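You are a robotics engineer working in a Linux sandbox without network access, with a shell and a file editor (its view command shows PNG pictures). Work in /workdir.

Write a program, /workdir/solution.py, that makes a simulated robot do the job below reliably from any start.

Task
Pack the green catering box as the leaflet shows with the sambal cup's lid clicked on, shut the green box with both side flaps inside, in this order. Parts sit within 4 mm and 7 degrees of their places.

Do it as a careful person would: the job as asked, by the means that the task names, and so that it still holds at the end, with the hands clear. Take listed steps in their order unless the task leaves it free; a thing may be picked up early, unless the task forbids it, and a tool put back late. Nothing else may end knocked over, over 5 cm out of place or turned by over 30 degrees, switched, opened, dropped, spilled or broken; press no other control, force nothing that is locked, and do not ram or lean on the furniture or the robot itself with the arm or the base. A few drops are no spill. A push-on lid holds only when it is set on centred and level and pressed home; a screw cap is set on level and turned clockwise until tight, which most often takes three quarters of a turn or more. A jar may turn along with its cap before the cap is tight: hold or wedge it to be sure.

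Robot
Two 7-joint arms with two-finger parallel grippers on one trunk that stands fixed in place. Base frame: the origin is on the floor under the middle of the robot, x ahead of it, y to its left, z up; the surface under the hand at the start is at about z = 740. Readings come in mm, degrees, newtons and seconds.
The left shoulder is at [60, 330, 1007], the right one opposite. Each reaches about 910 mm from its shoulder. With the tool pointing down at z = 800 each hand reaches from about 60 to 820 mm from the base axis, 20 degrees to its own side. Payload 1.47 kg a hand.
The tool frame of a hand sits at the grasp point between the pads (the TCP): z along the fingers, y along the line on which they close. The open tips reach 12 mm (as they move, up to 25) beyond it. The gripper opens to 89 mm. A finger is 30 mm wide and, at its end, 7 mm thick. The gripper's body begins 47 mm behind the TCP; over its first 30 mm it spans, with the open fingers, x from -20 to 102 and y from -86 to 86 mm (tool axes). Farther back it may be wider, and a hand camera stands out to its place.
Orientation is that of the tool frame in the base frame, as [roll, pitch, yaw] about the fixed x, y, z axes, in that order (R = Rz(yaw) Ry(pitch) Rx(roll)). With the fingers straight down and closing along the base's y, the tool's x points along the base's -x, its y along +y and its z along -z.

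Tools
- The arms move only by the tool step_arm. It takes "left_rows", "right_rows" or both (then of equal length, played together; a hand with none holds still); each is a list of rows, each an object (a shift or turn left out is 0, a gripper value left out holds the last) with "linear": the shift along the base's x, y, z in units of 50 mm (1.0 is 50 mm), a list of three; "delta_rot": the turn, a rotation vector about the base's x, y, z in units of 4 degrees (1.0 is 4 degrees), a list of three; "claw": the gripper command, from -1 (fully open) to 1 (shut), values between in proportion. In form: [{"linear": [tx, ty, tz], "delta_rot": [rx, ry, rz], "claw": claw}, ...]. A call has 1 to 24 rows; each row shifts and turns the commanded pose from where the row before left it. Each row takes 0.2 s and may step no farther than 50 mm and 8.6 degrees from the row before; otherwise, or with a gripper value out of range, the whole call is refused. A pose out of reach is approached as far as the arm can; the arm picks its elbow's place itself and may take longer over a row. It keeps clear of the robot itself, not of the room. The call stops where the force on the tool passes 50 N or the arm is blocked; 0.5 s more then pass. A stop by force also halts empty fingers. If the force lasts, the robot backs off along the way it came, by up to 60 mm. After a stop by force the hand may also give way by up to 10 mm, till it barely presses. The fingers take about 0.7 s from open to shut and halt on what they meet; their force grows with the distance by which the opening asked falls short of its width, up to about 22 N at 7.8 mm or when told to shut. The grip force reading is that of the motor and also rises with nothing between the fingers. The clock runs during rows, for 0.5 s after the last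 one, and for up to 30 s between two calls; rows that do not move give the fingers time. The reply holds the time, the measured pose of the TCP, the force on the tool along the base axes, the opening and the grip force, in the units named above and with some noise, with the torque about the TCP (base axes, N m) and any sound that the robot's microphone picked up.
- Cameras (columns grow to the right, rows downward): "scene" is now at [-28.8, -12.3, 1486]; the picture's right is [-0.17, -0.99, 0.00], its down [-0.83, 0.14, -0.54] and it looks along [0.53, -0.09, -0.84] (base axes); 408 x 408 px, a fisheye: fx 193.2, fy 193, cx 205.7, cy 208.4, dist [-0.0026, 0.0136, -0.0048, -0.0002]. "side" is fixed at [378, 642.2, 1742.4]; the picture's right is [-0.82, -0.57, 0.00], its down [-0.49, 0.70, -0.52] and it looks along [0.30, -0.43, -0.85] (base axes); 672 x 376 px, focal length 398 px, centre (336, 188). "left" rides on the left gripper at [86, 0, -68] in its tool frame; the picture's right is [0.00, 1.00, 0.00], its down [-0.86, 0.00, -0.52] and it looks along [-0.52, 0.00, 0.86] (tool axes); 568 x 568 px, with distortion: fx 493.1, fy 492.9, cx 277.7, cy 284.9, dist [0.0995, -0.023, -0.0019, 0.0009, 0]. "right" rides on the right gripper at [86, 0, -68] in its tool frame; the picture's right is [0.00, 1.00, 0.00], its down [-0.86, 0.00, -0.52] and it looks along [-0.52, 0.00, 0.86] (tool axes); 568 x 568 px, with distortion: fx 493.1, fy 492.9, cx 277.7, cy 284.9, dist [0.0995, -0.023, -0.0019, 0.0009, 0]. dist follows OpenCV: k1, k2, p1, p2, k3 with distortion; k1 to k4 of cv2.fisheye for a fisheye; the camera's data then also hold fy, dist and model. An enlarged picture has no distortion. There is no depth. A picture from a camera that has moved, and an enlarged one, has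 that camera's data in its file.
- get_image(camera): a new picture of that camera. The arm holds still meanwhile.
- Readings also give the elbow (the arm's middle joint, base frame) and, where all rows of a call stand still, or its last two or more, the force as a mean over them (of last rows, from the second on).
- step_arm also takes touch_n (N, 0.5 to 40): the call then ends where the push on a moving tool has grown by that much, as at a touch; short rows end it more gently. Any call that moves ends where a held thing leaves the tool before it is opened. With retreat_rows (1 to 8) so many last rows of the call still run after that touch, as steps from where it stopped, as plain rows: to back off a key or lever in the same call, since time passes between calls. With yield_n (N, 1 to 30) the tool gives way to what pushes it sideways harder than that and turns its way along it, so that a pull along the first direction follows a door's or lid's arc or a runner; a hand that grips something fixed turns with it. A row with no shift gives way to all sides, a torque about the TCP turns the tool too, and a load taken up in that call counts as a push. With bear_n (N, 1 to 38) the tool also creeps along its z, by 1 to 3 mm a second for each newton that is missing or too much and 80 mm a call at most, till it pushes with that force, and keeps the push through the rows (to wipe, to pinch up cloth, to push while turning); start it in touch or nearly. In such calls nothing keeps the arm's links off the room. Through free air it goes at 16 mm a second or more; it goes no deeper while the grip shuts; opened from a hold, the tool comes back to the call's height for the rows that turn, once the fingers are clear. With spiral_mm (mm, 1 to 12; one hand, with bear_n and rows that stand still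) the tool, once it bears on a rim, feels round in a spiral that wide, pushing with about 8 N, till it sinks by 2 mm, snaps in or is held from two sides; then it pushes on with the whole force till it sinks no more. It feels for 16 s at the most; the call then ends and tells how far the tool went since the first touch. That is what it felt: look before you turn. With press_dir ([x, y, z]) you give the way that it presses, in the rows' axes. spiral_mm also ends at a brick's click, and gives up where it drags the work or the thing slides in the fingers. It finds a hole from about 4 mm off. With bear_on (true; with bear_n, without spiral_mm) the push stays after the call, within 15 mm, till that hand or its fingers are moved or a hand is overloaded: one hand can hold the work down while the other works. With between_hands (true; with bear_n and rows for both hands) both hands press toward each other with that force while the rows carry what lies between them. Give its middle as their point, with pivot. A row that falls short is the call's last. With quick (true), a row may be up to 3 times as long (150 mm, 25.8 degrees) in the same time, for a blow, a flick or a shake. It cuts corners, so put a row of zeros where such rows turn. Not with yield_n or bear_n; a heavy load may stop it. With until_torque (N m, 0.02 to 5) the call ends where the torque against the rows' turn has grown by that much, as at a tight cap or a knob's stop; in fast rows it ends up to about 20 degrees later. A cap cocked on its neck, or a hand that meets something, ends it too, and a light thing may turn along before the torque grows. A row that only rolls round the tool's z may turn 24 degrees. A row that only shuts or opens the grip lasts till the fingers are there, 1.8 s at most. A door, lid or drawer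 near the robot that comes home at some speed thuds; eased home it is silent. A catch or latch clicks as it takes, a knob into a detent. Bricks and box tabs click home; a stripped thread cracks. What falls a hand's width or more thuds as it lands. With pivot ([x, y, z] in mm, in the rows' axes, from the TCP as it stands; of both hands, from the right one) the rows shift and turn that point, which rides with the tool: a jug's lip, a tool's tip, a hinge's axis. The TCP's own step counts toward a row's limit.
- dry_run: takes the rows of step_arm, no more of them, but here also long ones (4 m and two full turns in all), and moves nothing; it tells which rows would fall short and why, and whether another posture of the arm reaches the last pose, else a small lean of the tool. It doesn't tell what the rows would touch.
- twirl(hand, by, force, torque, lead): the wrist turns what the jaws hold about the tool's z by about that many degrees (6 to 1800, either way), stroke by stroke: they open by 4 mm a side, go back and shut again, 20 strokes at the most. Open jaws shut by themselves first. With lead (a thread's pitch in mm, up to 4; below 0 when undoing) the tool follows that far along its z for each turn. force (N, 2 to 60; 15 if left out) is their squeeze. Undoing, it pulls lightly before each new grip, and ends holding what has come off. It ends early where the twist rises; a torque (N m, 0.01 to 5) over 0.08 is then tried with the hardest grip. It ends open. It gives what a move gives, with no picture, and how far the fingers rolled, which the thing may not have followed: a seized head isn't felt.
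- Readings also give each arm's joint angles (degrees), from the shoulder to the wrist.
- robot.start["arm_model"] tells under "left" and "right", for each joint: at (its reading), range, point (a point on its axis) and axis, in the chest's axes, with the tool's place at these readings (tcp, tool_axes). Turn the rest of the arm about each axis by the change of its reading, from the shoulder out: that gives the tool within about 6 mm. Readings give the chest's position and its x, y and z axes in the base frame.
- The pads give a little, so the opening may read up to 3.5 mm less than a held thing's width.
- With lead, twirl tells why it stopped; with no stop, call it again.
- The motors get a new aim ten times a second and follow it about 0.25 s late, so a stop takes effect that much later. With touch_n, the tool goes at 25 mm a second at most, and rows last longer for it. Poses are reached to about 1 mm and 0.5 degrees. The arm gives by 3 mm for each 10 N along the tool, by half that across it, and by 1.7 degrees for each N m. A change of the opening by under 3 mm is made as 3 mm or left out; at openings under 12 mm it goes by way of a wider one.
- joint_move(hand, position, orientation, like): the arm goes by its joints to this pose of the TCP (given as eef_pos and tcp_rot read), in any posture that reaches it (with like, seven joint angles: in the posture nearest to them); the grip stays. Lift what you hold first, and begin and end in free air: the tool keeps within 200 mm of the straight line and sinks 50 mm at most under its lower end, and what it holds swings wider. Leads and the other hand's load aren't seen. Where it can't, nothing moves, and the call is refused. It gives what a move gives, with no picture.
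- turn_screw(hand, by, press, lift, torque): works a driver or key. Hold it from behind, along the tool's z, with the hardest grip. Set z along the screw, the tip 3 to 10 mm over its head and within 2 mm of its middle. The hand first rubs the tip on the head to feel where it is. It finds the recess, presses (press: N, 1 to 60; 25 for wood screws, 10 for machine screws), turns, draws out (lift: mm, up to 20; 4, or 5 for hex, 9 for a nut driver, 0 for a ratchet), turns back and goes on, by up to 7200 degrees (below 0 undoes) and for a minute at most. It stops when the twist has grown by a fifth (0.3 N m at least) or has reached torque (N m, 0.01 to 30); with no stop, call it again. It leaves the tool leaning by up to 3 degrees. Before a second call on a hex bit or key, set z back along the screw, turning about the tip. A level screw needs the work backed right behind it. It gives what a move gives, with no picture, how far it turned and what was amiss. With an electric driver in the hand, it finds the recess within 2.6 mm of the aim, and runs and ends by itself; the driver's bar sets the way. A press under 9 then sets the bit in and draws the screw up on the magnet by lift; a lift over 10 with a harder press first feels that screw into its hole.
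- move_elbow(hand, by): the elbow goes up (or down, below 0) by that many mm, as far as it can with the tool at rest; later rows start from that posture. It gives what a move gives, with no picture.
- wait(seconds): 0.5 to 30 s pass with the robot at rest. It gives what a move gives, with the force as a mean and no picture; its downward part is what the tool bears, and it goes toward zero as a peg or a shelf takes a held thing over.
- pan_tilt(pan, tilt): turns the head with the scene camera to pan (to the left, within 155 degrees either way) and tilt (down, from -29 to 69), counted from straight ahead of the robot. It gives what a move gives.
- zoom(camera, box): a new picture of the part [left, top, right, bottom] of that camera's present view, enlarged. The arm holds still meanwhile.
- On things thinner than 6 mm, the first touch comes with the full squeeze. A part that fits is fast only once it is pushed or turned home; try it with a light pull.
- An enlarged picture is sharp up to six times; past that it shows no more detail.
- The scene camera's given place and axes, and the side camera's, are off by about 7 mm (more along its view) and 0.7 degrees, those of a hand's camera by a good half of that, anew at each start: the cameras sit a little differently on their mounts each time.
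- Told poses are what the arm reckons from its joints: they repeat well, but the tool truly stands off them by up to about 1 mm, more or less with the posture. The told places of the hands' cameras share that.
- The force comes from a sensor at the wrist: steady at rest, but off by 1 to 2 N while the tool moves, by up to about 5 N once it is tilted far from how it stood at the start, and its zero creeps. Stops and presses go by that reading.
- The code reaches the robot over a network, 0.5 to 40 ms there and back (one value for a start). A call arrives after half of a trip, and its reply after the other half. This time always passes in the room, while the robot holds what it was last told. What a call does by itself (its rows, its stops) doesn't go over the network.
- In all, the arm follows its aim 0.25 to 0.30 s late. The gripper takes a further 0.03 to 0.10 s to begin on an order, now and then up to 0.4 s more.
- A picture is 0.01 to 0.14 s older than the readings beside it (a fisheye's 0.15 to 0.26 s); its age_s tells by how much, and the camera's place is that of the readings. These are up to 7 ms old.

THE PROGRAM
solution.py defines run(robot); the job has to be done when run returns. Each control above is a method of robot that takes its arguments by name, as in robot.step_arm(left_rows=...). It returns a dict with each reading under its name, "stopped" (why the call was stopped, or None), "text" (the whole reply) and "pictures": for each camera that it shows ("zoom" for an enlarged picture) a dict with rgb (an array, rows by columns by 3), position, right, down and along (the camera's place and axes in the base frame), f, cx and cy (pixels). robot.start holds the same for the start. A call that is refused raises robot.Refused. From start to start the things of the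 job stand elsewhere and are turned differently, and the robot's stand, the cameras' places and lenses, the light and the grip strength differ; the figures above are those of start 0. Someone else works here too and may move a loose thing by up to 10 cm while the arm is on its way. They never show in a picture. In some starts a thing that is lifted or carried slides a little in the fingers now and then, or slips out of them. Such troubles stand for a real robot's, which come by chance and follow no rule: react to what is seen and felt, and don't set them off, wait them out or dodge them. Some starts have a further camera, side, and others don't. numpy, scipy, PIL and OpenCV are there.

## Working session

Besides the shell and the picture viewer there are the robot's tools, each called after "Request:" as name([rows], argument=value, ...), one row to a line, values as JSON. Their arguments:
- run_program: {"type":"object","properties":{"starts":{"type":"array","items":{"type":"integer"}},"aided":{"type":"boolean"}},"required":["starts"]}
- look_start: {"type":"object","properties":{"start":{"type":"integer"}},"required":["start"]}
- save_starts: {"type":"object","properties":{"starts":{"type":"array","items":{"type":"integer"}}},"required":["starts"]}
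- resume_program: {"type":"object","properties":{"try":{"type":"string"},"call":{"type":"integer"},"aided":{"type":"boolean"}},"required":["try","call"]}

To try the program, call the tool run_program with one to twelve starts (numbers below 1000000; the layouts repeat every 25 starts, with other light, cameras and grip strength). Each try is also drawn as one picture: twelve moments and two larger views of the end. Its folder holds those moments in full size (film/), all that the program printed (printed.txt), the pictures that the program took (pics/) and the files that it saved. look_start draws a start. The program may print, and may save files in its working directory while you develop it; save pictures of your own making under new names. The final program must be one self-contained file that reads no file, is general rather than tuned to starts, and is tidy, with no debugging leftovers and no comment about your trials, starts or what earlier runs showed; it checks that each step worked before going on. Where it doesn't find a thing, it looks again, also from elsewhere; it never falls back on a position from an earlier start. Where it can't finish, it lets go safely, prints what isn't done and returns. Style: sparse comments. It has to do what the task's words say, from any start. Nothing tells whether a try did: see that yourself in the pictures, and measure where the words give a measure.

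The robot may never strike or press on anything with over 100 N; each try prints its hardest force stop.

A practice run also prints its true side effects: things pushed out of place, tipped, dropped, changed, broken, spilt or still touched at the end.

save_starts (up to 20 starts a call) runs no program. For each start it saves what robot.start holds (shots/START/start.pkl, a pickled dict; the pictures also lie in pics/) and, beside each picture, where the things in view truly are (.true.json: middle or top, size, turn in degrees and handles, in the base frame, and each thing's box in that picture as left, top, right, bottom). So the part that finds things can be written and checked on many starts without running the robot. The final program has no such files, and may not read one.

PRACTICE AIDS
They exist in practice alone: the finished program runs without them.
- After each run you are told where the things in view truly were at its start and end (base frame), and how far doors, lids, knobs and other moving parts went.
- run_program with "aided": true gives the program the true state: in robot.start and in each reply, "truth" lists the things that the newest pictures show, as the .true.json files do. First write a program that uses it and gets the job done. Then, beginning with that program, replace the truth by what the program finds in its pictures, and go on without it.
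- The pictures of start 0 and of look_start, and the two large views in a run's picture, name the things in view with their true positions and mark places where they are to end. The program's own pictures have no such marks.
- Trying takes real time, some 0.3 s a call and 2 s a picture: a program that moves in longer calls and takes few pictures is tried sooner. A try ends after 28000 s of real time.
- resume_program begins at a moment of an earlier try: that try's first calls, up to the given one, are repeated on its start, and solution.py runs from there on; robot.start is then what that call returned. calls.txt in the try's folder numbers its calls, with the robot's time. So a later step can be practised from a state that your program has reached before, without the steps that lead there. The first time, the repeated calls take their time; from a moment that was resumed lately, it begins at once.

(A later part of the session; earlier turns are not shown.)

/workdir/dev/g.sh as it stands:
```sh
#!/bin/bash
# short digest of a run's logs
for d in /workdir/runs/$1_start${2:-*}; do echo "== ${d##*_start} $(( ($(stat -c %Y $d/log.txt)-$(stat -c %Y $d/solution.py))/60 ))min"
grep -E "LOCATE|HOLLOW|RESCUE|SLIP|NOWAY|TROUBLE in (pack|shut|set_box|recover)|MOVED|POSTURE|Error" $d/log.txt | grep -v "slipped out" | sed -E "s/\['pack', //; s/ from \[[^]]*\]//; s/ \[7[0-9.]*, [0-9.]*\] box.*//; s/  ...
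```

Request:
run_program(starts=[100,101,102,103,104,105,106,107,108,109], aided=true)

```text
start 100: the program ran to its end; ended at 1061 s after 690 calls; force stops 0; side effects: none; picture: runs/062_start100/film.png
truly, at the start (base frame, mm): green catering box middle [452.0, 110.0, 769.0], turned -27.0 degrees; divided liner middle [453.0, 335.0, 753.0], turned 92.0 degrees; paper rice parcel middle [698.0, 314.0, 764.0], turned -96.0 degrees; baby cucumber middle [607.0, -249.0, 756.0], turned -17.0 degrees; fried drumstick middle [686.0, 205.0, 760.0], turned -88.0 degrees; sambal cup middle [609.0, -97.0, 755.0], turned -180.0 degrees; fried tofu middle [599.0, -314.0, 758.0], turned -102.0 degrees; fried tempeh middle [591.0, -376.0, 760.0], turned -93.0 degrees; sambal cup lid middle [810.0, 31.0, 745.0], turned 100.0 degrees; lid side flap middle [381.0, 241.0, 856.0], turned to -0.0 degrees (shut 101.0, open 0.0); box lid middle [491.0, 187.0, 865.0], turned to -8.1 degrees (shut 97.0, open 0.0); lid side flap middle [600.0, 129.0, 856.0], turned to -0.0 degrees (shut 101.0, open 0.0); shallow steel dish middle [691.0, 249.0, 746.0], turned -96.0 degrees; shallow steel dish middle [599.0, -314.0, 746.0], turned -97.0 degrees
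truly, at the end (base frame, mm): green catering box middle [398.0, -1.0, 769.0], turned -89.0 degrees; divided liner middle [398.0, 0.0, 754.0], turned -89.0 degrees; paper rice parcel middle [415.0, 55.0, 763.0], turned 91.0 degrees; baby cucumber middle [356.0, 55.0, 756.0], turned 91.0 degrees; fried drumstick middle [432.0, -30.0, 760.0], turned -88.0 degrees; sambal cup middle [374.0, 0.0, 758.0], turned -56.0 degrees; fried tofu middle [374.0, -42.0, 758.0], turned -88.0 degrees; fried tempeh middle [373.0, -73.0, 759.0], turned -89.0 degrees; sambal cup lid middle [374.0, 0.0, 772.0], turned -19.0 degrees; lid side flap middle [408.0, -100.0, 775.0], turned to 96.9 degrees (shut 101.0, open 0.0); lid side flap middle [405.0, 98.0, 775.0], turned to 96.9 degrees (shut 101.0, open 0.0)
truly, parts that move: lid side flap turns from 101 (shut) to 0 (open) degrees: -0 at the start, -0 to -0 on the way, -0 at the end; box lid turns from 97 (shut) to 0 (open) degrees: -8.1 at the start, -11.6 to 98 on the way, 98 at the end; lid side flap turns from 101 (shut) to 0 (open) degrees: -0 at the start, -0 to -0 on the way, -0 at the end; lid side flap turns from 101 (shut) to 0 (open) degrees: -0 at the start, -0 to -0 on the way, -0 at the end; lid side flap turns from 101 (shut) to 0 (open) degrees: -0 at the start, -0 to -0 on the way, -0 at the end; lid side flap turns from 101 (shut) to 0 (open) degrees: -0 at the start, -0 to -0 on the way, -0 at the end; lid side flap turns from 101 (shut) to 0 (open) degrees: -0 at the start, -0 to -0 on the way, -0 at the end; lid side flap turns from 101 (shut) to 0 (open) degrees: -0 at the start, -0 to -0 on the way, -0 at the end
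Trying again: the liner slipped out of the fingers
Trying again: the liner slipped out of the fingers
The box is packed and shut.
t=1061 cpu=79 line[-1.   0.  -0.5]0 drum[-1.3 -0.  -0.5]1 rice[ 0.1  0.3 -1.5]0 cup[-1.8  0.5 -1.5] cap[-1.8  0.5 -0.5] tofu[-1.8  0.3 -1. ]1 temp[-1.2 -1.3 -1.5]0 cucu[-1.1 -0.2 -1. ]0

start 101: the program ran to its end; ended at 1559 s after 955 calls; force stops 0; side effects: none; picture: runs/062_start101/film.png
truly, at the start (base frame, mm): green catering box middle [616.0, 5.0, 769.0], turned 97.0 degrees; divided liner middle [415.0, 288.0, 753.0], turned -171.0 degrees; paper rice parcel middle [703.0, 417.0, 764.0], turned -83.0 degrees; baby cucumber middle [684.0, -200.0, 756.0], turned -32.0 degrees; fried drumstick middle [717.0, 308.0, 760.0], turned -75.0 degrees; sambal cup middle [772.0, 139.0, 755.0], turned 128.0 degrees; fried tofu middle [659.0, -260.0, 758.0], turned -117.0 degrees; fried tempeh middle [635.0, -319.0, 760.0], turned -108.0 degrees; sambal cup lid middle [509.0, -171.0, 745.0], turned -100.0 degrees; lid side flap middle [548.0, -128.0, 856.0], turned to -0.0 degrees (shut 101.0, open 0.0); lid side flap middle [516.0, 116.0, 856.0], turned to -0.0 degrees (shut 101.0, open 0.0); box lid middle [530.0, -7.0, 865.0], turned to -8.1 degrees (shut 97.0, open 0.0); shallow steel dish middle [659.0, -260.0, 746.0], turned -112.0 degrees; shallow steel dish middle [711.0, 353.0, 746.0], turned -83.0 degrees
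truly, at the end (base frame, mm): green catering box middle [496.0, 74.0, 769.0], turned -91.0 degrees; divided liner middle [498.0, 79.0, 754.0], turned -91.0 degrees; paper rice parcel middle [514.0, 131.0, 763.0], turned 90.0 degrees; baby cucumber middle [456.0, 133.0, 756.0], turned 89.0 degrees; fried drumstick middle [530.0, 46.0, 760.0], turned -91.0 degrees; sambal cup middle [471.0, 78.0, 758.0], turned 65.0 degrees; fried tofu middle [471.0, 36.0, 758.0], turned -89.0 degrees; sambal cup lid middle [471.0, 78.0, 772.0], turned -68.0 degrees; lid side flap middle [506.0, 173.0, 775.0], turned to 96.9 degrees (shut 101.0, open 0.0); box lid middle [495.0, 74.0, 795.0], turned to 98.0 degrees (shut 97.0, open 0.0)
truly, parts that move: lid side flap turns from 101 (shut) to 0 (open) degrees: -0 at the start, -0 to -0 on the way, -0 at the end; lid side flap turns from 101 (shut) to 0 (open) degrees: -0 at the start, -0 to -0 on the way, -0 at the end; box lid turns from 97 (shut) to 0 (open) degrees: -8.1 at the start, -13.1 to 98 on the way, 98 at the end; lid side flap turns from 101 (shut) to 0 (open) degrees: -0 at the start, -0 to -0 on the way, -0 at the end; lid side flap turns from 101 (shut) to 0 (open) degrees: -0 at the start, -0 to -0 on the way, -0 at the end; lid side flap turns from 101 (shut) to 0 (open) degrees: -0 at the start, -0 to -0 on the way, -0 at the end; lid side flap turns from 101 (shut) to 0 (open) degrees: -0 at the start, -0 to -0 on the way, -0 at the end; lid side flap turns from 101 (shut) to 0 (open) degrees: -0 at the start, -0 to -0 on the way, -0 at the end
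Trying again: the tempeh is not in its place
Trying again: the tempeh is out of reach
Trying again: the tempeh is out of reach
Trying again: the tempeh is out of reach
The box is packed and shut.
t=1559 cpu=119 line[-5.   1.9 -0.5]0 drum[-3.5  1.  -0.5]0 rice[-1.5 -0.7 -1.5]1 cup[-4.  -0.6 -1.5] cap[-4.  -0.6 -0.5] tofu[-4.   0.7 -1. ]2 temp[-3.4  1.2  8.5]2 cucu[-2.7 -0.2 -1. ]0

start 102: the program ran to its end; ended at 1190 s after 762 calls; force stops 0; side effects: none; picture: runs/062_start102/film.png
truly, at the start (base frame, mm): green catering box middle [413.0, 93.0, 769.0], turned 41.0 degrees; divided liner middle [543.0, 384.0, 753.0], turned -62.0 degrees; paper rice parcel middle [736.0, 353.0, 764.0], turned -91.0 degrees; baby cucumber middle [648.0, -220.0, 756.0], turned -17.0 degrees; fried drumstick middle [735.0, 243.0, 760.0], turned -83.0 degrees; sambal cup middle [537.0, -82.0, 755.0], turned 150.0 degrees; fried tofu middle [640.0, -285.0, 758.0], turned -102.0 degrees; fried tempeh middle [633.0, -347.0, 760.0], turned -93.0 degrees; sambal cup lid middle [636.0, 93.0, 745.0], turned -65.0 degrees; lid side flap middle [451.0, 237.0, 856.0], turned to -0.0 degrees (shut 101.0, open 0.0); box lid middle [357.0, 159.0, 865.0], turned to -8.1 degrees (shut 97.0, open 0.0); lid side flap middle [265.0, 77.0, 856.0], turned to -0.0 degrees (shut 101.0, open 0.0); shallow steel dish middle [735.0, 288.0, 746.0], turned -91.0 degrees
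truly, at the end (base frame, mm): green catering box middle [370.0, -1.0, 769.0], turned -90.0 degrees; divided liner middle [370.0, -2.0, 754.0], turned -91.0 degrees; paper rice parcel middle [388.0, 54.0, 763.0], turned 90.0 degrees; baby cucumber middle [330.0, 55.0, 756.0], turned 90.0 degrees; fried drumstick middle [405.0, -32.0, 760.0], turned -90.0 degrees; sambal cup middle [346.0, -2.0, 758.0], turned -108.0 degrees; fried tofu middle [345.0, -44.0, 758.0], turned -91.0 degrees; fried tempeh middle [343.0, -75.0, 759.0], turned -92.0 degrees; sambal cup lid middle [346.0, -2.0, 772.0], turned -64.0 degrees; lid side flap middle [378.0, -100.0, 775.0], turned to 96.9 degrees (shut 101.0, open 0.0); lid side flap middle [380.0, 98.0, 775.0], turned to 96.9 degrees (shut 101.0, open 0.0)
truly, parts that move: lid side flap turns from 101 (shut) to 0 (open) degrees: -0 at the start, -0 to -0 on the way, -0 at the end; box lid turns from 97 (shut) to 0 (open) degrees: -8.1 at the start, -11.8 to 98 on the way, 98 at the end; lid side flap turns from 101 (shut) to 0 (open) degrees: -0 at the start, -0 to -0 on the way, -0 at the end; lid side flap turns from 101 (shut) to 0 (open) degrees: -0 at the start, -0 to -0 on the way, -0 at the end; lid side flap turns from 101 (shut) to 0 (open) degrees: -0 at the start, -0 to -0 on the way, -0 at the end; lid side flap turns from 101 (shut) to 0 (open) degrees: -0 at the start, -0 to -0 on the way, -0 at the end; lid side flap turns from 101 (shut) to 0 (open) degrees: -0 at the start, -0 to -0 on the way, -0 at the end; lid side flap turns from 101 (shut) to 0 (open) degrees: -0 at the start, -0 to -0 on the way, -0 at the end
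Trying again: the cup is not where it was
Trying again: the cap does not go over the rim
The box is packed and shut.
t=1190 cpu=112 line[ 1.   0.  -0.5]-1 drum[ 0.1  1.5 -0.5]0 rice[ 0.8  0.3 -1.5]0 cup[ 0.6  0.5 -1.5] cap[ 0.6  0.5 -0.5] tofu[ 0.6  0.  -1. ]-1 temp[ 1.2 -2.  -1.5]-2 cucu[-0.4  0.8 -1. ]0

start 103: the program ran to its end; ended at 897 s after 589 calls; force stops 0; side effects: none; picture: runs/062_start103/film.png
truly, at the start (base frame, mm): green catering box middle [506.0, 7.0, 769.0], turned 111.0 degrees; divided liner middle [439.0, 311.0, 753.0], turned 115.0 degrees; paper rice parcel middle [726.0, 358.0, 764.0], turned -106.0 degrees; baby cucumber middle [679.0, -245.0, 756.0], turned 12.0 degrees; fried drumstick middle [696.0, 252.0, 760.0], turned -98.0 degrees; sambal cup middle [438.0, -222.0, 755.0], turned -96.0 degrees; fried tofu middle [703.0, -306.0, 758.0], turned -73.0 degrees; fried tempeh middle [727.0, -364.0, 760.0], turned -64.0 degrees; sambal cup lid middle [505.0, -175.0, 745.0], turned -8.0 degrees; lid side flap middle [472.0, -137.0, 856.0], turned to -0.0 degrees (shut 101.0, open 0.0); lid side flap middle [384.0, 92.0, 856.0], turned to -0.0 degrees (shut 101.0, open 0.0); box lid middle [426.0, -24.0, 865.0], turned to -8.1 degrees (shut 97.0, open 0.0); shallow steel dish middle [703.0, -306.0, 746.0], turned -68.0 degrees; shallow steel dish middle [708.0, 296.0, 746.0], turned -106.0 degrees
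truly, at the end (base frame, mm): green catering box middle [460.0, -3.0, 769.0], turned -76.0 degrees; divided liner middle [459.0, -4.0, 754.0], turned -76.0 degrees; paper rice parcel middle [464.0, 55.0, 763.0], turned -76.0 degrees; baby cucumber middle [407.0, 42.0, 756.0], turned 105.0 degrees; fried drumstick middle [500.0, -25.0, 760.0], turned -76.0 degrees; fried tofu middle [446.0, -51.0, 758.0], turned -75.0 degrees; fried tempeh middle [453.0, -79.0, 759.0], turned -77.0 degrees; sambal cup lid middle [435.0, -10.0, 772.0], turned 35.0 degrees; lid side flap middle [445.0, 95.0, 775.0], turned to 96.9 degrees (shut 101.0, open 0.0)
truly, parts that move: lid side flap turns from 101 (shut) to 0 (open) degrees: -0 at the start, -0 to -0 on the way, -0 at the end; lid side flap turns from 101 (shut) to 0 (open) degrees: -0 at the start, -0 to -0 on the way, -0 at the end; box lid turns from 97 (shut) to 0 (open) degrees: -8.1 at the start, -12.1 to 98 on the way, 98 at the end; lid side flap turns from 101 (shut) to 0 (open) degrees: -0 at the start, -0 to -0 on the way, -0 at the end; lid side flap turns from 101 (shut) to 0 (open) degrees: -0 at the start, -0 to -0 on the way, -0 at the end; lid side flap turns from 101 (shut) to 0 (open) degrees: -0 at the start, -0 to -0 on the way, -0 at the end; lid side flap turns from 101 (shut) to 0 (open) degrees: -0 at the start, -0 to -0 on the way, -0 at the end; lid side flap turns from 101 (shut) to 0 (open) degrees: -0 at the start, -0 to -0 on the way, -0 at the end
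The box is packed and shut.
t=897 cpu=63 line[ 0.7 -1.2 -0.5]0 drum[ 0.1 -0.  -0.5]0 rice[ 0.5  0.2 -1.5]0 cup[ 0.3 -1.5 -1.5] cap[ 0.3 -1.5 -0.5] tofu[ 0.8 -0.2 -1. ]1 temp[-0.8 -0.2 -1.5]-1 cucu[-0.9  0.3 -1. ]1

start 104: the program ran to its end; ended at 942 s after 613 calls; force stops 0; side effects: none; picture: runs/062_start104/film.png
truly, at the start (base frame, mm): green catering box middle [490.0, -71.0, 769.0], turned -44.0 degrees; divided liner middle [809.0, -7.0, 753.0], turned 105.0 degrees; paper rice parcel middle [576.0, 343.0, 764.0], turned -66.0 degrees; baby cucumber middle [775.0, -210.0, 756.0], turned -15.0 degrees; fried drumstick middle [620.0, 242.0, 760.0], turned -58.0 degrees; sambal cup middle [660.0, 23.0, 755.0], turned -137.0 degrees; fried tofu middle [770.0, -274.0, 758.0], turned -100.0 degrees; fried tempeh middle [764.0, -337.0, 760.0], turned -91.0 degrees; sambal cup lid middle [648.0, -335.0, 745.0], turned -144.0 degrees; lid side flap middle [461.0, 76.0, 856.0], turned to -0.0 degrees (shut 101.0, open 0.0); box lid middle [550.0, -9.0, 865.0], turned to -8.1 degrees (shut 97.0, open 0.0); lid side flap middle [637.0, -96.0, 856.0], turned to -0.0 degrees (shut 101.0, open 0.0); shallow steel dish middle [602.0, 283.0, 746.0], turned -66.0 degrees
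truly, at the end (base frame, mm): green catering box middle [398.0, -1.0, 769.0], turned -91.0 degrees; divided liner middle [396.0, -1.0, 754.0], turned -91.0 degrees; paper rice parcel middle [415.0, 55.0, 763.0], turned 89.0 degrees; baby cucumber middle [358.0, 56.0, 756.0], turned -92.0 degrees; fried drumstick middle [431.0, -32.0, 760.0], turned -90.0 degrees; sambal cup middle [371.0, 0.0, 758.0], turned 122.0 degrees; fried tofu middle [371.0, -43.0, 758.0], turned 90.0 degrees; fried tempeh middle [370.0, -73.0, 759.0], turned -90.0 degrees; sambal cup lid middle [371.0, 0.0, 772.0], turned -105.0 degrees; lid side flap middle [405.0, -100.0, 775.0], turned to 96.9 degrees (shut 101.0, open 0.0); lid side flap middle [408.0, 98.0, 775.0], turned to 96.9 degrees (shut 101.0, open 0.0)
truly, parts that move: lid side flap turns from 101 (shut) to 0 (open) degrees: -0 at the start, -0 to -0 on the way, -0 at the end; box lid turns from 97 (shut) to 0 (open) degrees: -8.1 at the start, -12.9 to 98 on the way, 98 at the end; lid side flap turns from 101 (shut) to 0 (open) degrees: -0 at the start, -0 to -0 on the way, -0 at the end; lid side flap turns from 101 (shut) to 0 (open) degrees: -0 at the start, -0 to -0 on the way, -0 at the end; lid side flap turns from 101 (shut) to 0 (open) degrees: -0 at the start, -0 to -0 on the way, -0 at the end; lid side flap turns from 101 (shut) to 0 (open) degrees: -0 at the start, -0 to -0 on the way, -0 at the end; lid side flap turns from 101 (shut) to 0 (open) degrees: -0 at the start, -0 to -0 on the way, -0 at the end; lid side flap turns from 101 (shut) to 0 (open) degrees: -0 at the start, -0 to -0 on the way, -0 at the end
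The box is packed and shut.
t=942 cpu=78 line[ 0.  -2.  -0.5]0 drum[-0.5  0.  -0.5]1 rice[-0.5 -1.7 -1.5]0 cup[-0.9 -2.5 -1.5] cap[-0.9 -2.5 -0.5] tofu[ 0.1 -1.3 -1. ]1 temp[-0.3 -1.7 -1.5]1 cucu[-0.7 -0.2 -1. ]-1

start 105: the program ran to its end; ended at 969 s after 630 calls; force stops 0; side effects: none; picture: runs/062_start105/film.png
truly, at the start (base frame, mm): green catering box middle [720.0, 20.0, 769.0], turned 70.0 degrees; divided liner middle [444.0, 131.0, 753.0], turned -143.0 degrees; paper rice parcel middle [728.0, 373.0, 764.0], turned -89.0 degrees; baby cucumber middle [706.0, -190.0, 756.0], turned -10.0 degrees; fried drumstick middle [731.0, 263.0, 760.0], turned -81.0 degrees; sambal cup middle [645.0, -468.0, 755.0], turned -64.0 degrees; fried tofu middle [706.0, -255.0, 758.0], turned -95.0 degrees; fried tempeh middle [706.0, -318.0, 760.0], turned -86.0 degrees; sambal cup lid middle [470.0, -226.0, 745.0], turned -62.0 degrees; lid side flap middle [599.0, -67.0, 856.0], turned to -0.0 degrees (shut 101.0, open 0.0); lid side flap middle [682.0, 164.0, 856.0], turned to -0.0 degrees (shut 101.0, open 0.0); box lid middle [639.0, 49.0, 865.0], turned to -8.1 degrees (shut 97.0, open 0.0); shallow steel dish middle [706.0, -255.0, 746.0], turned -90.0 degrees; shallow steel dish middle [730.0, 308.0, 746.0], turned -89.0 degrees
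truly, at the end (base frame, mm): green catering box middle [469.0, -2.0, 769.0], turned -89.0 degrees; divided liner middle [469.0, -3.0, 754.0], turned -90.0 degrees; paper rice parcel middle [488.0, 52.0, 763.0], turned 90.0 degrees; baby cucumber middle [429.0, 53.0, 756.0], turned 90.0 degrees; fried drumstick middle [504.0, -34.0, 760.0], turned -89.0 degrees; sambal cup middle [445.0, -2.0, 758.0], turned 81.0 degrees; fried tofu middle [444.0, -45.0, 758.0], turned -90.0 degrees; fried tempeh middle [445.0, -77.0, 759.0], turned -90.0 degrees; lid side flap middle [479.0, -101.0, 775.0], turned to 96.9 degrees (shut 101.0, open 0.0)
truly, parts that move: lid side flap turns from 101 (shut) to 0 (open) degrees: -0 at the start, -0 to -0 on the way, -0 at the end; lid side flap turns from 101 (shut) to 0 (open) degrees: -0 at the start, -0 to -0 on the way, -0 at the end; box lid turns from 97 (shut) to 0 (open) degrees: -8.1 at the start, -12.8 to 98 on the way, 98 at the end; lid side flap turns from 101 (shut) to 0 (open) degrees: -0 at the start, -0 to -0 on the way, -0 at the end; lid side flap turns from 101 (shut) to 0 (open) degrees: -0 at the start, -0 to -0 on the way, -0 at the end; lid side flap turns from 101 (shut) to 0 (open) degrees: -0 at the start, -0 to -0 on the way, -0 at the end; lid side flap turns from 101 (shut) to 0 (open) degrees: -0 at the start, -0 to -0 on the way, -0 at the end; lid side flap turns from 101 (shut) to 0 (open) degrees: -0 at the start, -0 to -0 on the way, -0 at the end
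The box is packed and shut.
t=969 cpu=59 line[ 1.  -0.  -0.5]-1 drum[ 1.7  0.9 -0.5]0 rice[ 2.1  2.2 -1.5]-1 cup[-0.8  0.5 -1.5] cap[-0.8  0.5 -0.5] tofu[ 0.2 -0.7 -1. ]-1 temp[ 1.8 -0.3 -1.5]-1 cucu[-0.1  1.8 -1. ]-1

start 106: the program ran to its end; ended at 949 s after 617 calls; force stops 0; side effects: none; picture: runs/062_start106/film.png
truly, at the start (base frame, mm): green catering box middle [519.0, -57.0, 769.0], turned 148.0 degrees; divided liner middle [445.0, 223.0, 753.0], turned 88.0 degrees; paper rice parcel middle [723.0, 285.0, 764.0], turned -113.0 degrees; baby cucumber middle [673.0, -334.0, 756.0], turned -16.0 degrees; fried drumstick middle [681.0, 184.0, 760.0], turned -105.0 degrees; sambal cup middle [523.0, -250.0, 755.0], turned -126.0 degrees; fried tofu middle [666.0, -398.0, 758.0], turned -101.0 degrees; fried tempeh middle [660.0, -461.0, 760.0], turned -92.0 degrees; sambal cup lid middle [710.0, -141.0, 745.0], turned 2.0 degrees; box lid middle [473.0, -130.0, 865.0], turned to -8.1 degrees (shut 97.0, open 0.0); lid side flap middle [370.0, -63.0, 856.0], turned to -0.0 degrees (shut 101.0, open 0.0); lid side flap middle [578.0, -194.0, 856.0], turned to -0.0 degrees (shut 101.0, open 0.0); shallow steel dish middle [666.0, -398.0, 746.0], turned -96.0 degrees
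truly, at the end (base frame, mm): green catering box middle [468.0, -2.0, 769.0], turned -90.0 degrees; divided liner middle [468.0, -2.0, 754.0], turned -90.0 degrees; paper rice parcel middle [485.0, 55.0, 763.0], turned -89.0 degrees; baby cucumber middle [427.0, 53.0, 756.0], turned 91.0 degrees; fried drumstick middle [502.0, -32.0, 760.0], turned -91.0 degrees; fried tofu middle [444.0, -46.0, 758.0], turned -89.0 degrees; fried tempeh middle [443.0, -76.0, 759.0], turned -89.0 degrees; sambal cup lid middle [444.0, -3.0, 772.0], turned 122.0 degrees; lid side flap middle [477.0, -101.0, 775.0], turned to 96.9 degrees (shut 101.0, open 0.0); lid side flap middle [476.0, 97.0, 775.0], turned to 96.9 degrees (shut 101.0, open 0.0)
truly, parts that move: box lid turns from 97 (shut) to 0 (open) degrees: -8.1 at the start, -10.7 to 98 on the way, 98 at the end; lid side flap turns from 101 (shut) to 0 (open) degrees: -0 at the start, -0 to -0 on the way, -0 at the end; lid side flap turns from 101 (shut) to 0 (open) degrees: -0 at the start, -0 to -0 on the way, -0 at the end; lid side flap turns from 101 (shut) to 0 (open) degrees: -0 at the start, -0 to -0 on the way, -0 at the end; lid side flap turns from 101 (shut) to 0 (open) degrees: -0 at the start, -0 to -0 on the way, -0 at the end; lid side flap turns from 101 (shut) to 0 (open) degrees: -0 at the start, -0 to -0 on the way, -0 at the end; lid side flap turns from 101 (shut) to 0 (open) degrees: -0 at the start, -0 to -0 on the way, -0 at the end; lid side flap turns from 101 (shut) to 0 (open) degrees: -0 at the start, -0 to -0 on the way, -0 at the end
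Trying again: the tempeh is not where it was
The box is packed and shut.
t=949 cpu=67 line[ 0.   0.  -0.5]0 drum[-0.9  0.5 -0.5]-1 rice[-1.2 -0.7 -1.5]1 cup[ 0.6  0.5 -1.5] cap[ 0.6  0.5 -0.5] tofu[ 1.6  1.  -1. ]1 temp[ 1.2  0.  -1.5]1 cucu[ 0.6 -0.2 -1. ]1

start 107: the program ran to its end; ended at 868 s after 575 calls; force stops 0; side effects: none; picture: runs/062_start107/film.png
truly, at the start (base frame, mm): green catering box middle [572.0, 21.0, 769.0], turned -91.0 degrees; divided liner middle [424.0, 340.0, 753.0], turned -163.0 degrees; paper rice parcel middle [718.0, 375.0, 764.0], turned -89.0 degrees; baby cucumber middle [787.0, -110.0, 756.0], turned -25.0 degrees; fried drumstick middle [719.0, 265.0, 760.0], turned -81.0 degrees; sambal cup middle [488.0, -227.0, 755.0], turned -159.0 degrees; fried tofu middle [771.0, -172.0, 758.0], turned -110.0 degrees; fried tempeh middle [754.0, -233.0, 760.0], turned -101.0 degrees; sambal cup lid middle [581.0, -344.0, 745.0], turned 122.0 degrees; lid side flap middle [658.0, 142.0, 856.0], turned to -0.0 degrees (shut 101.0, open 0.0); lid side flap middle [654.0, -103.0, 856.0], turned to -0.0 degrees (shut 101.0, open 0.0); box lid middle [658.0, 20.0, 865.0], turned to -8.1 degrees (shut 97.0, open 0.0); shallow steel dish middle [719.0, 310.0, 746.0], turned -89.0 degrees; shallow steel dish middle [771.0, -172.0, 746.0], turned -105.0 degrees
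truly, at the end (base frame, mm): green catering box middle [436.0, 0.0, 769.0], turned -90.0 degrees; divided liner middle [436.0, -1.0, 754.0], turned -91.0 degrees; paper rice parcel middle [455.0, 54.0, 763.0], turned 92.0 degrees; baby cucumber middle [396.0, 53.0, 756.0], turned 89.0 degrees; fried drumstick middle [471.0, -34.0, 760.0], turned -92.0 degrees; sambal cup middle [411.0, -2.0, 758.0], turned -79.0 degrees; fried tofu middle [411.0, -43.0, 758.0], turned 89.0 degrees; fried tempeh middle [409.0, -76.0, 759.0], turned -92.0 degrees; sambal cup lid middle [411.0, -2.0, 772.0], turned -122.0 degrees; lid side flap middle [445.0, -99.0, 775.0], turned to 96.9 degrees (shut 101.0, open 0.0); lid side flap middle [445.0, 99.0, 775.0], turned to 96.9 degrees (shut 101.0, open 0.0)
truly, parts that move: lid side flap turns from 101 (shut) to 0 (open) degrees: -0 at the start, -0 to -0 on the way, -0 at the end; lid side flap turns from 101 (shut) to 0 (open) degrees: -0 at the start, -0 to -0 on the way, -0 at the end; box lid turns from 97 (shut) to 0 (open) degrees: -8.1 at the start, -11.8 to 98 on the way, 98 at the end; lid side flap turns from 101 (shut) to 0 (open) degrees: -0 at the start, -0 to -0 on the way, -0 at the end; lid side flap turns from 101 (shut) to 0 (open) degrees: -0 at the start, -0 to -0 on the way, -0 at the end; lid side flap turns from 101 (shut) to 0 (open) degrees: -0 at the start, -0 to -0 on the way, -0 at the end; lid side flap turns from 101 (shut) to 0 (open) degrees: -0 at the start, -0 to -0 on the way, -0 at the end; lid side flap turns from 101 (shut) to 0 (open) degrees: -0 at the start, -0 to -0 on the way, -0 at the end
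The box is packed and shut.
t=868 cpu=61 line[ 1.   0.  -0.5]-1 drum[ 3.1  1.5 -0.5]-2 rice[ 1.8  1.3 -1.5]2 cup[ 1.6 -0.5 -1.5] cap[ 1.6 -0.5 -0.5] tofu[ 0.6  0.  -1. ]-1 temp[ 3.2 -2.  -1.5]-2 cucu[ 2.6  0.8 -1. ]-1

start 108: the program ran to its end; ended at 1190 s after 781 calls; force stops 0; side effects: none; picture: runs/062_start108/film.png
truly, at the start (base frame, mm): green catering box middle [566.0, -8.0, 769.0], turned 174.0 degrees; divided liner middle [543.0, 246.0, 753.0], turned 154.0 degrees; paper rice parcel middle [749.0, 313.0, 764.0], turned -92.0 degrees; baby cucumber middle [772.0, -201.0, 756.0], turned -5.0 degrees; fried drumstick middle [745.0, 203.0, 760.0], turned -84.0 degrees; sambal cup middle [546.0, -393.0, 755.0], turned -9.0 degrees; fried tofu middle [777.0, -266.0, 758.0], turned -90.0 degrees; fried tempeh middle [782.0, -329.0, 760.0], turned -81.0 degrees; sambal cup lid middle [843.0, -90.0, 745.0], turned 128.0 degrees; lid side flap middle [435.0, -79.0, 856.0], turned to -0.0 degrees (shut 101.0, open 0.0); box lid middle [557.0, -94.0, 865.0], turned to -8.1 degrees (shut 97.0, open 0.0); lid side flap middle [680.0, -104.0, 856.0], turned to -0.0 degrees (shut 101.0, open 0.0); shallow steel dish middle [747.0, 248.0, 746.0], turned -92.0 degrees
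truly, at the end (base frame, mm): green catering box middle [434.0, -39.0, 769.0], turned -90.0 degrees; divided liner middle [434.0, -40.0, 754.0], turned -90.0 degrees; paper rice parcel middle [451.0, 18.0, 763.0], turned -89.0 degrees; baby cucumber middle [512.0, -41.0, 753.0], turned 91.0 degrees; fried drumstick middle [469.0, -70.0, 760.0], turned -89.0 degrees; sambal cup middle [409.0, -40.0, 758.0], turned 98.0 degrees; fried tofu middle [408.0, -81.0, 758.0], turned 92.0 degrees; fried tempeh middle [408.0, -111.0, 759.0], turned 92.0 degrees; sambal cup lid middle [409.0, -40.0, 772.0], turned -174.0 degrees; lid side flap middle [521.0, -161.0, 855.0], turned to -0.1 degrees (shut 101.0, open 0.0); lid side flap middle [521.0, 84.0, 855.0], turned to -0.1 degrees (shut 101.0, open 0.0); box lid middle [523.0, -39.0, 864.0], turned to -10.8 degrees (shut 97.0, open 0.0)
truly, parts that move: lid side flap turns from 101 (shut) to 0 (open) degrees: -0 at the start, -0 to -0 on the way, -0 at the end; box lid turns from 97 (shut) to 0 (open) degrees: -8.1 at the start, -10.8 to -8.1 on the way, -10.8 at the end; lid side flap turns from 101 (shut) to 0 (open) degrees: -0 at the start, -0 to -0 on the way, -0 at the end; lid side flap turns from 101 (shut) to 0 (open) degrees: -0 at the start, -0 to -0 on the way, -0 at the end; lid side flap turns from 101 (shut) to 0 (open) degrees: -0 at the start, -0 to -0 on the way, -0 at the end; lid side flap turns from 101 (shut) to 0 (open) degrees: -0 at the start, -0 to -0 on the way, -0 at the end; lid side flap turns from 101 (shut) to 0 (open) degrees: -0 at the start, -0 to -0 on the way, -0 at the end; lid side flap turns from 101 (shut) to 0 (open) degrees: -0 at the start, -0 to -0 on the way, -0 at the end
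Trying again: the cup slipped out of the fingers
Trying again: the cucumber slipped out of the fingers
Trying again: the cucumber is out of reach
Trying again: the cucumber is out of reach
Trying again: the cucumber is out of reach
Trying again: the cucumber is out of reach
Trying again: the cucumber is out of reach
Trying again: the cucumber is out of reach
Giving up: the cucumber is out of reach. Not done: pack the cucumber, shut the box.
t=1190 cpu=104 line[ 1.   0.  -0.5]0 drum[ 0.1  1.5 -0.5]1 rice[-1.2 -0.7 -1.5]1 cup[ 0.6 -0.5 -1.5] cap[ 0.6 -0.5 -0.5] tofu[-0.4 -1.  -1. ]2 temp[-0.8 -1.  -1.5]2 cucu[ 57.6 118.8  -4. ]1

start 109: the program ran to its end; ended at 1365 s after 889 calls; force stops 0; side effects: none; picture: runs/062_start109/film.png
truly, at the start (base frame, mm): green catering box middle [513.0, -25.0, 769.0], turned 26.0 degrees; divided liner middle [457.0, 224.0, 753.0], turned -152.0 degrees; paper rice parcel middle [727.0, 370.0, 764.0], turned -88.0 degrees; baby cucumber middle [654.0, -207.0, 756.0], turned -13.0 degrees; fried drumstick middle [731.0, 260.0, 760.0], turned -80.0 degrees; sambal cup middle [769.0, -41.0, 755.0], turned 76.0 degrees; fried tofu middle [651.0, -272.0, 758.0], turned -98.0 degrees; fried tempeh middle [648.0, -335.0, 760.0], turned -89.0 degrees; sambal cup lid middle [471.0, -265.0, 745.0], turned 83.0 degrees; box lid middle [475.0, 53.0, 865.0], turned to -8.1 degrees (shut 97.0, open 0.0); lid side flap middle [587.0, 104.0, 856.0], turned to -0.0 degrees (shut 101.0, open 0.0); lid side flap middle [366.0, -2.0, 856.0], turned to -0.0 degrees (shut 101.0, open 0.0); shallow steel dish middle [651.0, -272.0, 746.0], turned -93.0 degrees; shallow steel dish middle [729.0, 305.0, 746.0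], turned -88.0 degrees
truly, at the end (base frame, mm): green catering box middle [432.0, -36.0, 769.0], turned -90.0 degrees; divided liner middle [432.0, -35.0, 754.0], turned -90.0 degrees; paper rice parcel middle [449.0, 20.0, 763.0], turned 91.0 degrees; baby cucumber middle [391.0, 20.0, 756.0], turned 91.0 degrees; fried drumstick middle [467.0, -66.0, 760.0], turned -90.0 degrees; sambal cup middle [407.0, -36.0, 758.0], turned 141.0 degrees; fried tofu middle [408.0, -79.0, 758.0], turned -89.0 degrees; fried tempeh middle [407.0, -107.0, 759.0], turned -89.0 degrees; sambal cup lid middle [407.0, -36.0, 772.0], turned 142.0 degrees; lid side flap middle [441.0, -135.0, 775.0], turned to 96.9 degrees (shut 101.0, open 0.0)
truly, parts that move: box lid turns from 97 (shut) to 0 (open) degrees: -8.1 at the start, -11.8 to 98 on the way, 98 at the end; lid side flap turns from 101 (shut) to 0 (open) degrees: -0 at the start, -0 to -0 on the way, -0 at the end; lid side flap turns from 101 (shut) to 0 (open) degrees: -0 at the start, -0 to -0 on the way, -0 at the end; lid side flap turns from 101 (shut) to 0 (open) degrees: -0 at the start, -0 to 96.9 on the way, 96.9 at the end; lid side flap turns from 101 (shut) to 0 (open) degrees: -0 at the start, -0 to -0 on the way, -0 at the end; lid side flap turns from 101 (shut) to 0 (open) degrees: -0 at the start, -0 to -0 on the way, -0 at the end; lid side flap turns from 101 (shut) to 0 (open) degrees: -0 at the start, -0 to -0 on the way, -0 at the end; lid side flap turns from 101 (shut) to 0 (open) degrees: -0 at the start, -0 to -0 on the way, -0 at the end
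Trying again: the drumstick slipped out of the fingers
Trying again: the drumstick slipped out of the fingers
Trying again: the cup slipped out of the fingers
Trying again: the cup is not where it was
Trying again: the tofu slipped out of the fingers
The box is packed and shut.
t=1365 cpu=124 line[-1.   0.  -0.5]0 drum[-0.9  1.5 -0.5]0 rice[-0.2 -0.7 -1.5]1 cup[-0.4 -0.5 -1.5] cap[-0.4 -0.5 -0.5] tofu[ 0.6  1.  -1. ]1 temp[-1.8  0.  -1.5]1 cucu[-0.4 -0.2 -1. ]1
```

```bash
cd /workdir; dev/g.sh 062 | cut -c1-140 | head -80; awk '/take tempeh/{f=1} f' runs/062_start101/log.txt | grep -v "fit \(rice\|drum\|cap\|cup\|cucu\)" | cut -c1-200 | head -60
```

```text
== 100 18min
74 SLIP liner 'bring'] at [401.2 250.4 812.5] lies [403, 250, 753] -91 tilt 0
88 LOCATE liner [26, 27, 28, 29] 0.96 tilt 0 true 0 err [-0.8 -1.2 0. ] in False
105 SLIP liner 'bring'] at [402.4 163.1 813. ] lies [402, 228, 753] -91 tilt 0
119 LOCATE liner [36, 37, 38, 39] 0.96 tilt 0 true 0 err [-0. -1.2 0. ] in False
== 101 25min
229 POSTURE left [ -9. 1. 25. 137. 17. 38. -82.] like [ 16. 1. 0. 137. 18. 38. -82.] got [ -9. 1. 25. 137. 17. 38. -82.] [472. 181
434 TROUBLE in pack the tempeh is not in its place
448 LOCATE tempeh [101, 102, 103, 104] 0.61 tilt 94 true 42 err [ 1. 0.5 -9.8] in True
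459 LOCATE tempeh [106, 107, 108, 109] 0.22 tilt 0 true 42 err [51.1 97.7 -9. ] in True
470 LOCATE tempeh [111, 112, 113, 114] 0.62 tilt 73 true 42 err [-0.7 0.8 1.5] in True
476 RESCUE tempeh 1s None
476 TROUBLE in pack the tempeh is out of reach
488 LOCATE tempeh [119, 120, 121, 122] 0.55 tilt 0 true 42 err [ 1.4 -7.1 -9. ] in True
503 LOCATE tempeh [125, 126, 127, 128] 0.55 tilt 15 true 42 err [-0.2 -4.1 -6.5] in True
515 LOCATE tempeh [130, 131, 132, 133] 0.62 tilt 100 true 42 err [ 2. 0.5 -9. ] in True
519 RESCUE tempeh 1s None
519 TROUBLE in pack the tempeh is out of reach
532 LOCATE tempeh [138, 139, 140, 141] 0.66 tilt 90 true 42 err [ 1.7 4. -14.8] in True
536 RESCUE tempeh 1s None
536 TROUBLE in pack the tempeh is out of reach
550 LOCATE tempeh [146, 147, 148, 149] 0.61 tilt 0 true 42 err [ 0.7 1.3 -9. ] in True
561 LOCATE tempeh [151, 152, 153, 154] 0.25 tilt 19 true 42 err [54.3 57.3 1.2] in True
== 102 20min
206 MOVED cup [537, -82, 755] -> [513, -33, 755] 154 0 pack/take
210 TROUBLE in pack the cup is not where it was
230 LOCATE cup [58, 59, 60, 61] 0.92 tilt 0 true 0 err [ 1.5 -0.4 -0. ] in False
341 TROUBLE in pack the cap does not go over the rim
== 103 16min
== 104 17min
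== 105 16min
== 106 16min
364 MOVED tempeh [660, -461, 760] -> [671, -407, 760] -91 0 pack/take
367 TROUBLE in pack the tempeh is not where it was
382 LOCATE tempeh [88, 89, 90, 91] 0.86 tilt 0 true 0 err [ 1.4 -0.3 -0. ] in False
== 107 15min
== 108 19min
245 SLIP cup 'bring'] at [ 410.4 -225.9 811.5] lies [449, -281, 755] 28 tilt 0
263 LOCATE cup [63, 64, 65, 66] 0.86 tilt 0 true 0 err [ 0.2 -2.1 0. ] in False
518 SLIP cucumber 'bring'] at [ 606.2 -242.5 811.8] lies [512, -41, 753] 91 tilt 77
543 LOCATE cucumber [123, 124, 125, 126] 0.61 tilt 0 true 77 err [ 1.7 -0.3 -0.5] in False
566 LOCATE cucumber [128, 129, 130, 131] 0.59 tilt 0 true 77 err [ 1.7 -0.1 -0.5] in False
589 LOCATE cucumber [133, 134, 135, 136] 0.63 tilt 0 true 77 err [ 1.4 -0.5 -0.5] in False
596 RESCUE cucumber 1s None
596 TROUBLE in pack the cucumber is out of reach
612 LOCATE cucumber [141, 142, 143, 144] 0.63 tilt 0 true 77 err [ 1.6 -0.5 -0.5] in False
619 RESCUE cucumber 1s None
619 TROUBLE in pack the cucumber is out of reach
635 LOCATE cucumber [149, 150, 151, 152] 0.62 tilt 0 true 77 err [ 1.6 -0.3 -0.5] in False
651 LOCATE cucumber [154, 155, 156, 157] 0.68 tilt 0 true 77 err [ 1.4 -0.6 -0.5] in False
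658 RESCUE cucumber 1s None
658 TROUBLE in pack the cucumber is out of reach
674 LOCATE cucumber [162, 163, 164, 165] 0.63 tilt 0 true 77 err [ 1.4 -0.4 -0.5] in False
681 RESCUE cucumber 1s None
681 TROUBLE in pack the cucumber is out of reach
697 LOCATE cucumber [170, 171, 172, 173] 0.62 tilt 0 true 77 err [ 1.8 -0.7 -0.5] in False
713 LOCATE cucumber [175, 176, 177, 178] 0.67 tilt 0 true 77 err [ 1.4 -0.6 -0.5] in False
719 RESCUE cucumber 1s None
719 TROUBLE in pack the cucumber is out of reach
736 LOCATE cucumber [183, 184, 185, 186] 0.64 tilt 0 true 77 err [ 1.6 -0.5 -0.5] in False
742 RESCUE cucumber 1s None
== 109 22min
113 SLIP drumstick 'bring'] at [467.1 78.2 811.8] lies [460, 135, 758] -79 tilt 74
132 LOCATE drumstick [37, 38, 39, 40] 0.72 tilt 47 true 74 err [ 0.8 -0.4 0.8] in False
137 RESCUE drumstick 3s left cost 67 pick 282/-19 place 0/-12 tilt 16 at [481.3 184.2 742.7] w 38/59
179 LOCATE drumstick [52, 53, 54, 55] 0.90 tilt 0 true 0 err [ 0.1 -0.3 0. ] in False
196 SLIP drumstick 'bring'] at [487.3 188.2 811.7] lies [477, 191, 756] 22 tilt 0
211 LOCATE drumstick [63, 64, 65, 66] 0.90 tilt 0 true 0 err [ 0.1 -0.4 -0. ] in False
345 SLIP cup 'bring'] at [766.7 -39.7 811.4] lies [771, -80, 755] 74 tilt 0
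362 LOCATE cup [97, 98, 99, 100] 0.92 tilt 0 true 0 err [-1.5 0.3 -0. ] in False
377 MOVED cup [771, -80, 755] -> [826, -67, 755] 74 0 pack/take
380 TROUBLE in pack the cup is not where it was
394 LOCATE cup [108, 109, 110, 111] 0.93 tilt 0 true 0 err [-2.1 1.4 -0. ] in False
588 SLIP tofu 'bring'] at [ 408.5 -197.2 811.6] lies [414, -226, 754] -93 tilt 0
603 LOCATE tofu [146, 147, 148, 149] 0.79 tilt 0 true 0 err [-1.5 1.6 0.5] in False
[400 576] take tempeh
[403 581]   fit tempeh [89] 0.93 moved 1.4 err [3.1 1.1 0. ] -0.4 
[406 583]   fit tempeh [90] 0.79 moved 1.1 err [ 3.1 -0.  -0. ] -0.3 
[410 589]   fit tempeh [91] 0.77 moved 0.0 err [ 3. -0. -0.] -0.4 
[411 590]   grip 17.5 19.6 5.5
[412 591]   took right 90/0 cost 13 width 19.6 force 5.4
[412 591] bring right
[414 592]   held 92 err [-2.6  0.5  0.4] -0.4 tilt 0 19.6 5.8 J3 0.0
[414 592]   fit tempeh [92] 0.76 moved 1.7 err [-3.   1.2 -1.2] -0.2 
[417 598]   held 93 err [-3.   0.7  0.7] -0.9 tilt 1 19.6 5.5 J3 0.7
[417 598]   fit tempeh [93] 0.82 moved 1.0 err [-3.5  2.  -0.2] -0.6 
[417 598]   fit tempeh [93] 0.71 moved 1.0 err [-3.7  1.5  0.7] -0.9 
[417 598]   fit box [93] 0.58 moved 2.9 err [-2.6  1.2 -0.5] 0.0 [105.5  -0.2   1.9]
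[419 600]   held 94 err [-3.8  1.6  1. ] -0.9 tilt 0 19.6 5.4 J3 1.0
[419 600]   fit tempeh [94] 0.78 moved 1.4 err [-3.8  1.6  0.2] -0.8 
[419 600]   fit tempeh [94] 0.72 moved 0.2 err [-3.8  1.4  1. ] -0.9 
[419 600]   fit box [94] 0.52 moved 1.1 err [-3.4  0.5 -0.5] -0.1 [105.5  -0.2   1.9]
[422 604] put right
[422 604] lower right
[423 606] STOP step_arm stopped in row 3 (right hand): the force on the tool changed by as much as was asked; the commanded pose now lies on the row's line, as far along as the tool got l[-6,-18,0,103
[424 606]   held 95 err [-2.8  1.7 -0.6] -0.9 tilt 2 19.6 7.2 J3 1.0
[424 606]   BEFORE temp[-4.3 -0.8 16.5]1 tilt 2 box [497.0, 69.0, 769.0] -91.0 line[ 1.  -1.  -0.5]0 lid -10.7 hand r 90/-0
[427 608]   held 96 err [-3.8  1.6  1.7] -1.9 tilt 8 23.2 0.4 J3 1.0
[427 608]   AFTER temp[-2.3 -0.8 14.5]2 tilt 8 box [497.0, 69.0, 769.0] -91.0 line[ 1.  -1.  -0.5]0 lid -10.7 hand r 90/-0
[428 610] inspect
[434 621]   fit box [97, 98] 0.79 moved 2.2 err [-2.6 -1.6 -0.5] -0.3 [106.3   0.6   1.9]
[434 621]   fit box [97] 0.98 moved 0.9 err [-1.7 -1.7 -0.5] -0.2 [105.2   0.8   1.9]
[434 621]   fit box [98] 0.96 moved 0.9 err [-2.9 -0.7 -0.5] -0.1 [105.1   0.8   1.9]
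[434 621]   fit liner [97, 98] 0.56 moved 0.8 err [-2.4 -1.5 -0. ] 0.5 
[434 621]   fit tofu [97, 98] 0.78 moved 0.4 err [-2.2 -1.1  0.5] 0.0 
[434 621]   fit tempeh [97, 98] 0.44 moved 1.3 err [-5.9 -2.1 -9. ] -7.3 
[434 621] TROUBLE in pack the tempeh is not in its place
[434 621] recover
[434 621] unload left
[434 621] unload right
[434 621] hunt tempeh
[438 629]   search tempeh 2 0.60 err [-4.   0.7 -9. ] -0.4
[448 648]   LOCATE tempeh [101, 102, 103, 104] 0.61 tilt 94 true 42 err [ 1.   0.5 -9.8] in True
[450 652]   search tempeh 3 0.27 err [40.4 70.1 -9.2] 78.1
[459 673]   LOCATE tempeh [106, 107, 108, 109] 0.22 tilt 0 true 42 err [51.1 97.7 -9. ] in True
[461 681]   search tempeh 4 0.20 err [-16.9  13.4  -8. ] -88.8
[470 695]   LOCATE tempeh [111, 112, 113, 114] 0.62 tilt 73 true 42 err [-0.7  0.8  1.5] in True
[470 695] inspect
[476 709]   fit box [115, 116] 0.89 moved 2.0 err [-0.7 -1.2 -0.5] -0.1 [104.8   0.9   2.9]
[476 709]   fit box [115] 0.96 moved 0.3 err [-0.7 -0.9 -0.5] 0.1 [102.3  -0.2   2. ]
[476 709]   fit box [116] 0.88 moved 0.1 err [-0.7 -1.3 -0.5] -0.2 [104.4   0.8   4.4]
[476 709]   fit liner [115, 116] 0.53 moved 0.9 err [-1.3 -1.6 -0. ] 0.6 
[476 709]   fit tofu [115, 116] 0.87 moved 0.3 err [-0.1 -0.9  0.5] -0.1 
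[476 709]   fit tempeh [115, 116] 0.72 moved 2.9 err [1.4 0.8 1.5] -4.7 
[476 709] pack tempeh
[476 709] set_aside tempeh
[476 709] rescue tempeh
[476 709]   RESCUE tempeh 1s None
[476 709] TROUBLE in pack the tempeh is out of reach
[476 709] recover
[476 709] unload left
[476 709] unload right
[476 709] hunt tempeh
[480 718]   search tempeh 2 0.61 err [-5.   0.2 -8.5] -1.2
[488 734]   LOCATE tempeh [119, 120, 121, 122] 0.55 tilt 0 true 42 err [ 1.4 -7.1 -9. ] in True
```

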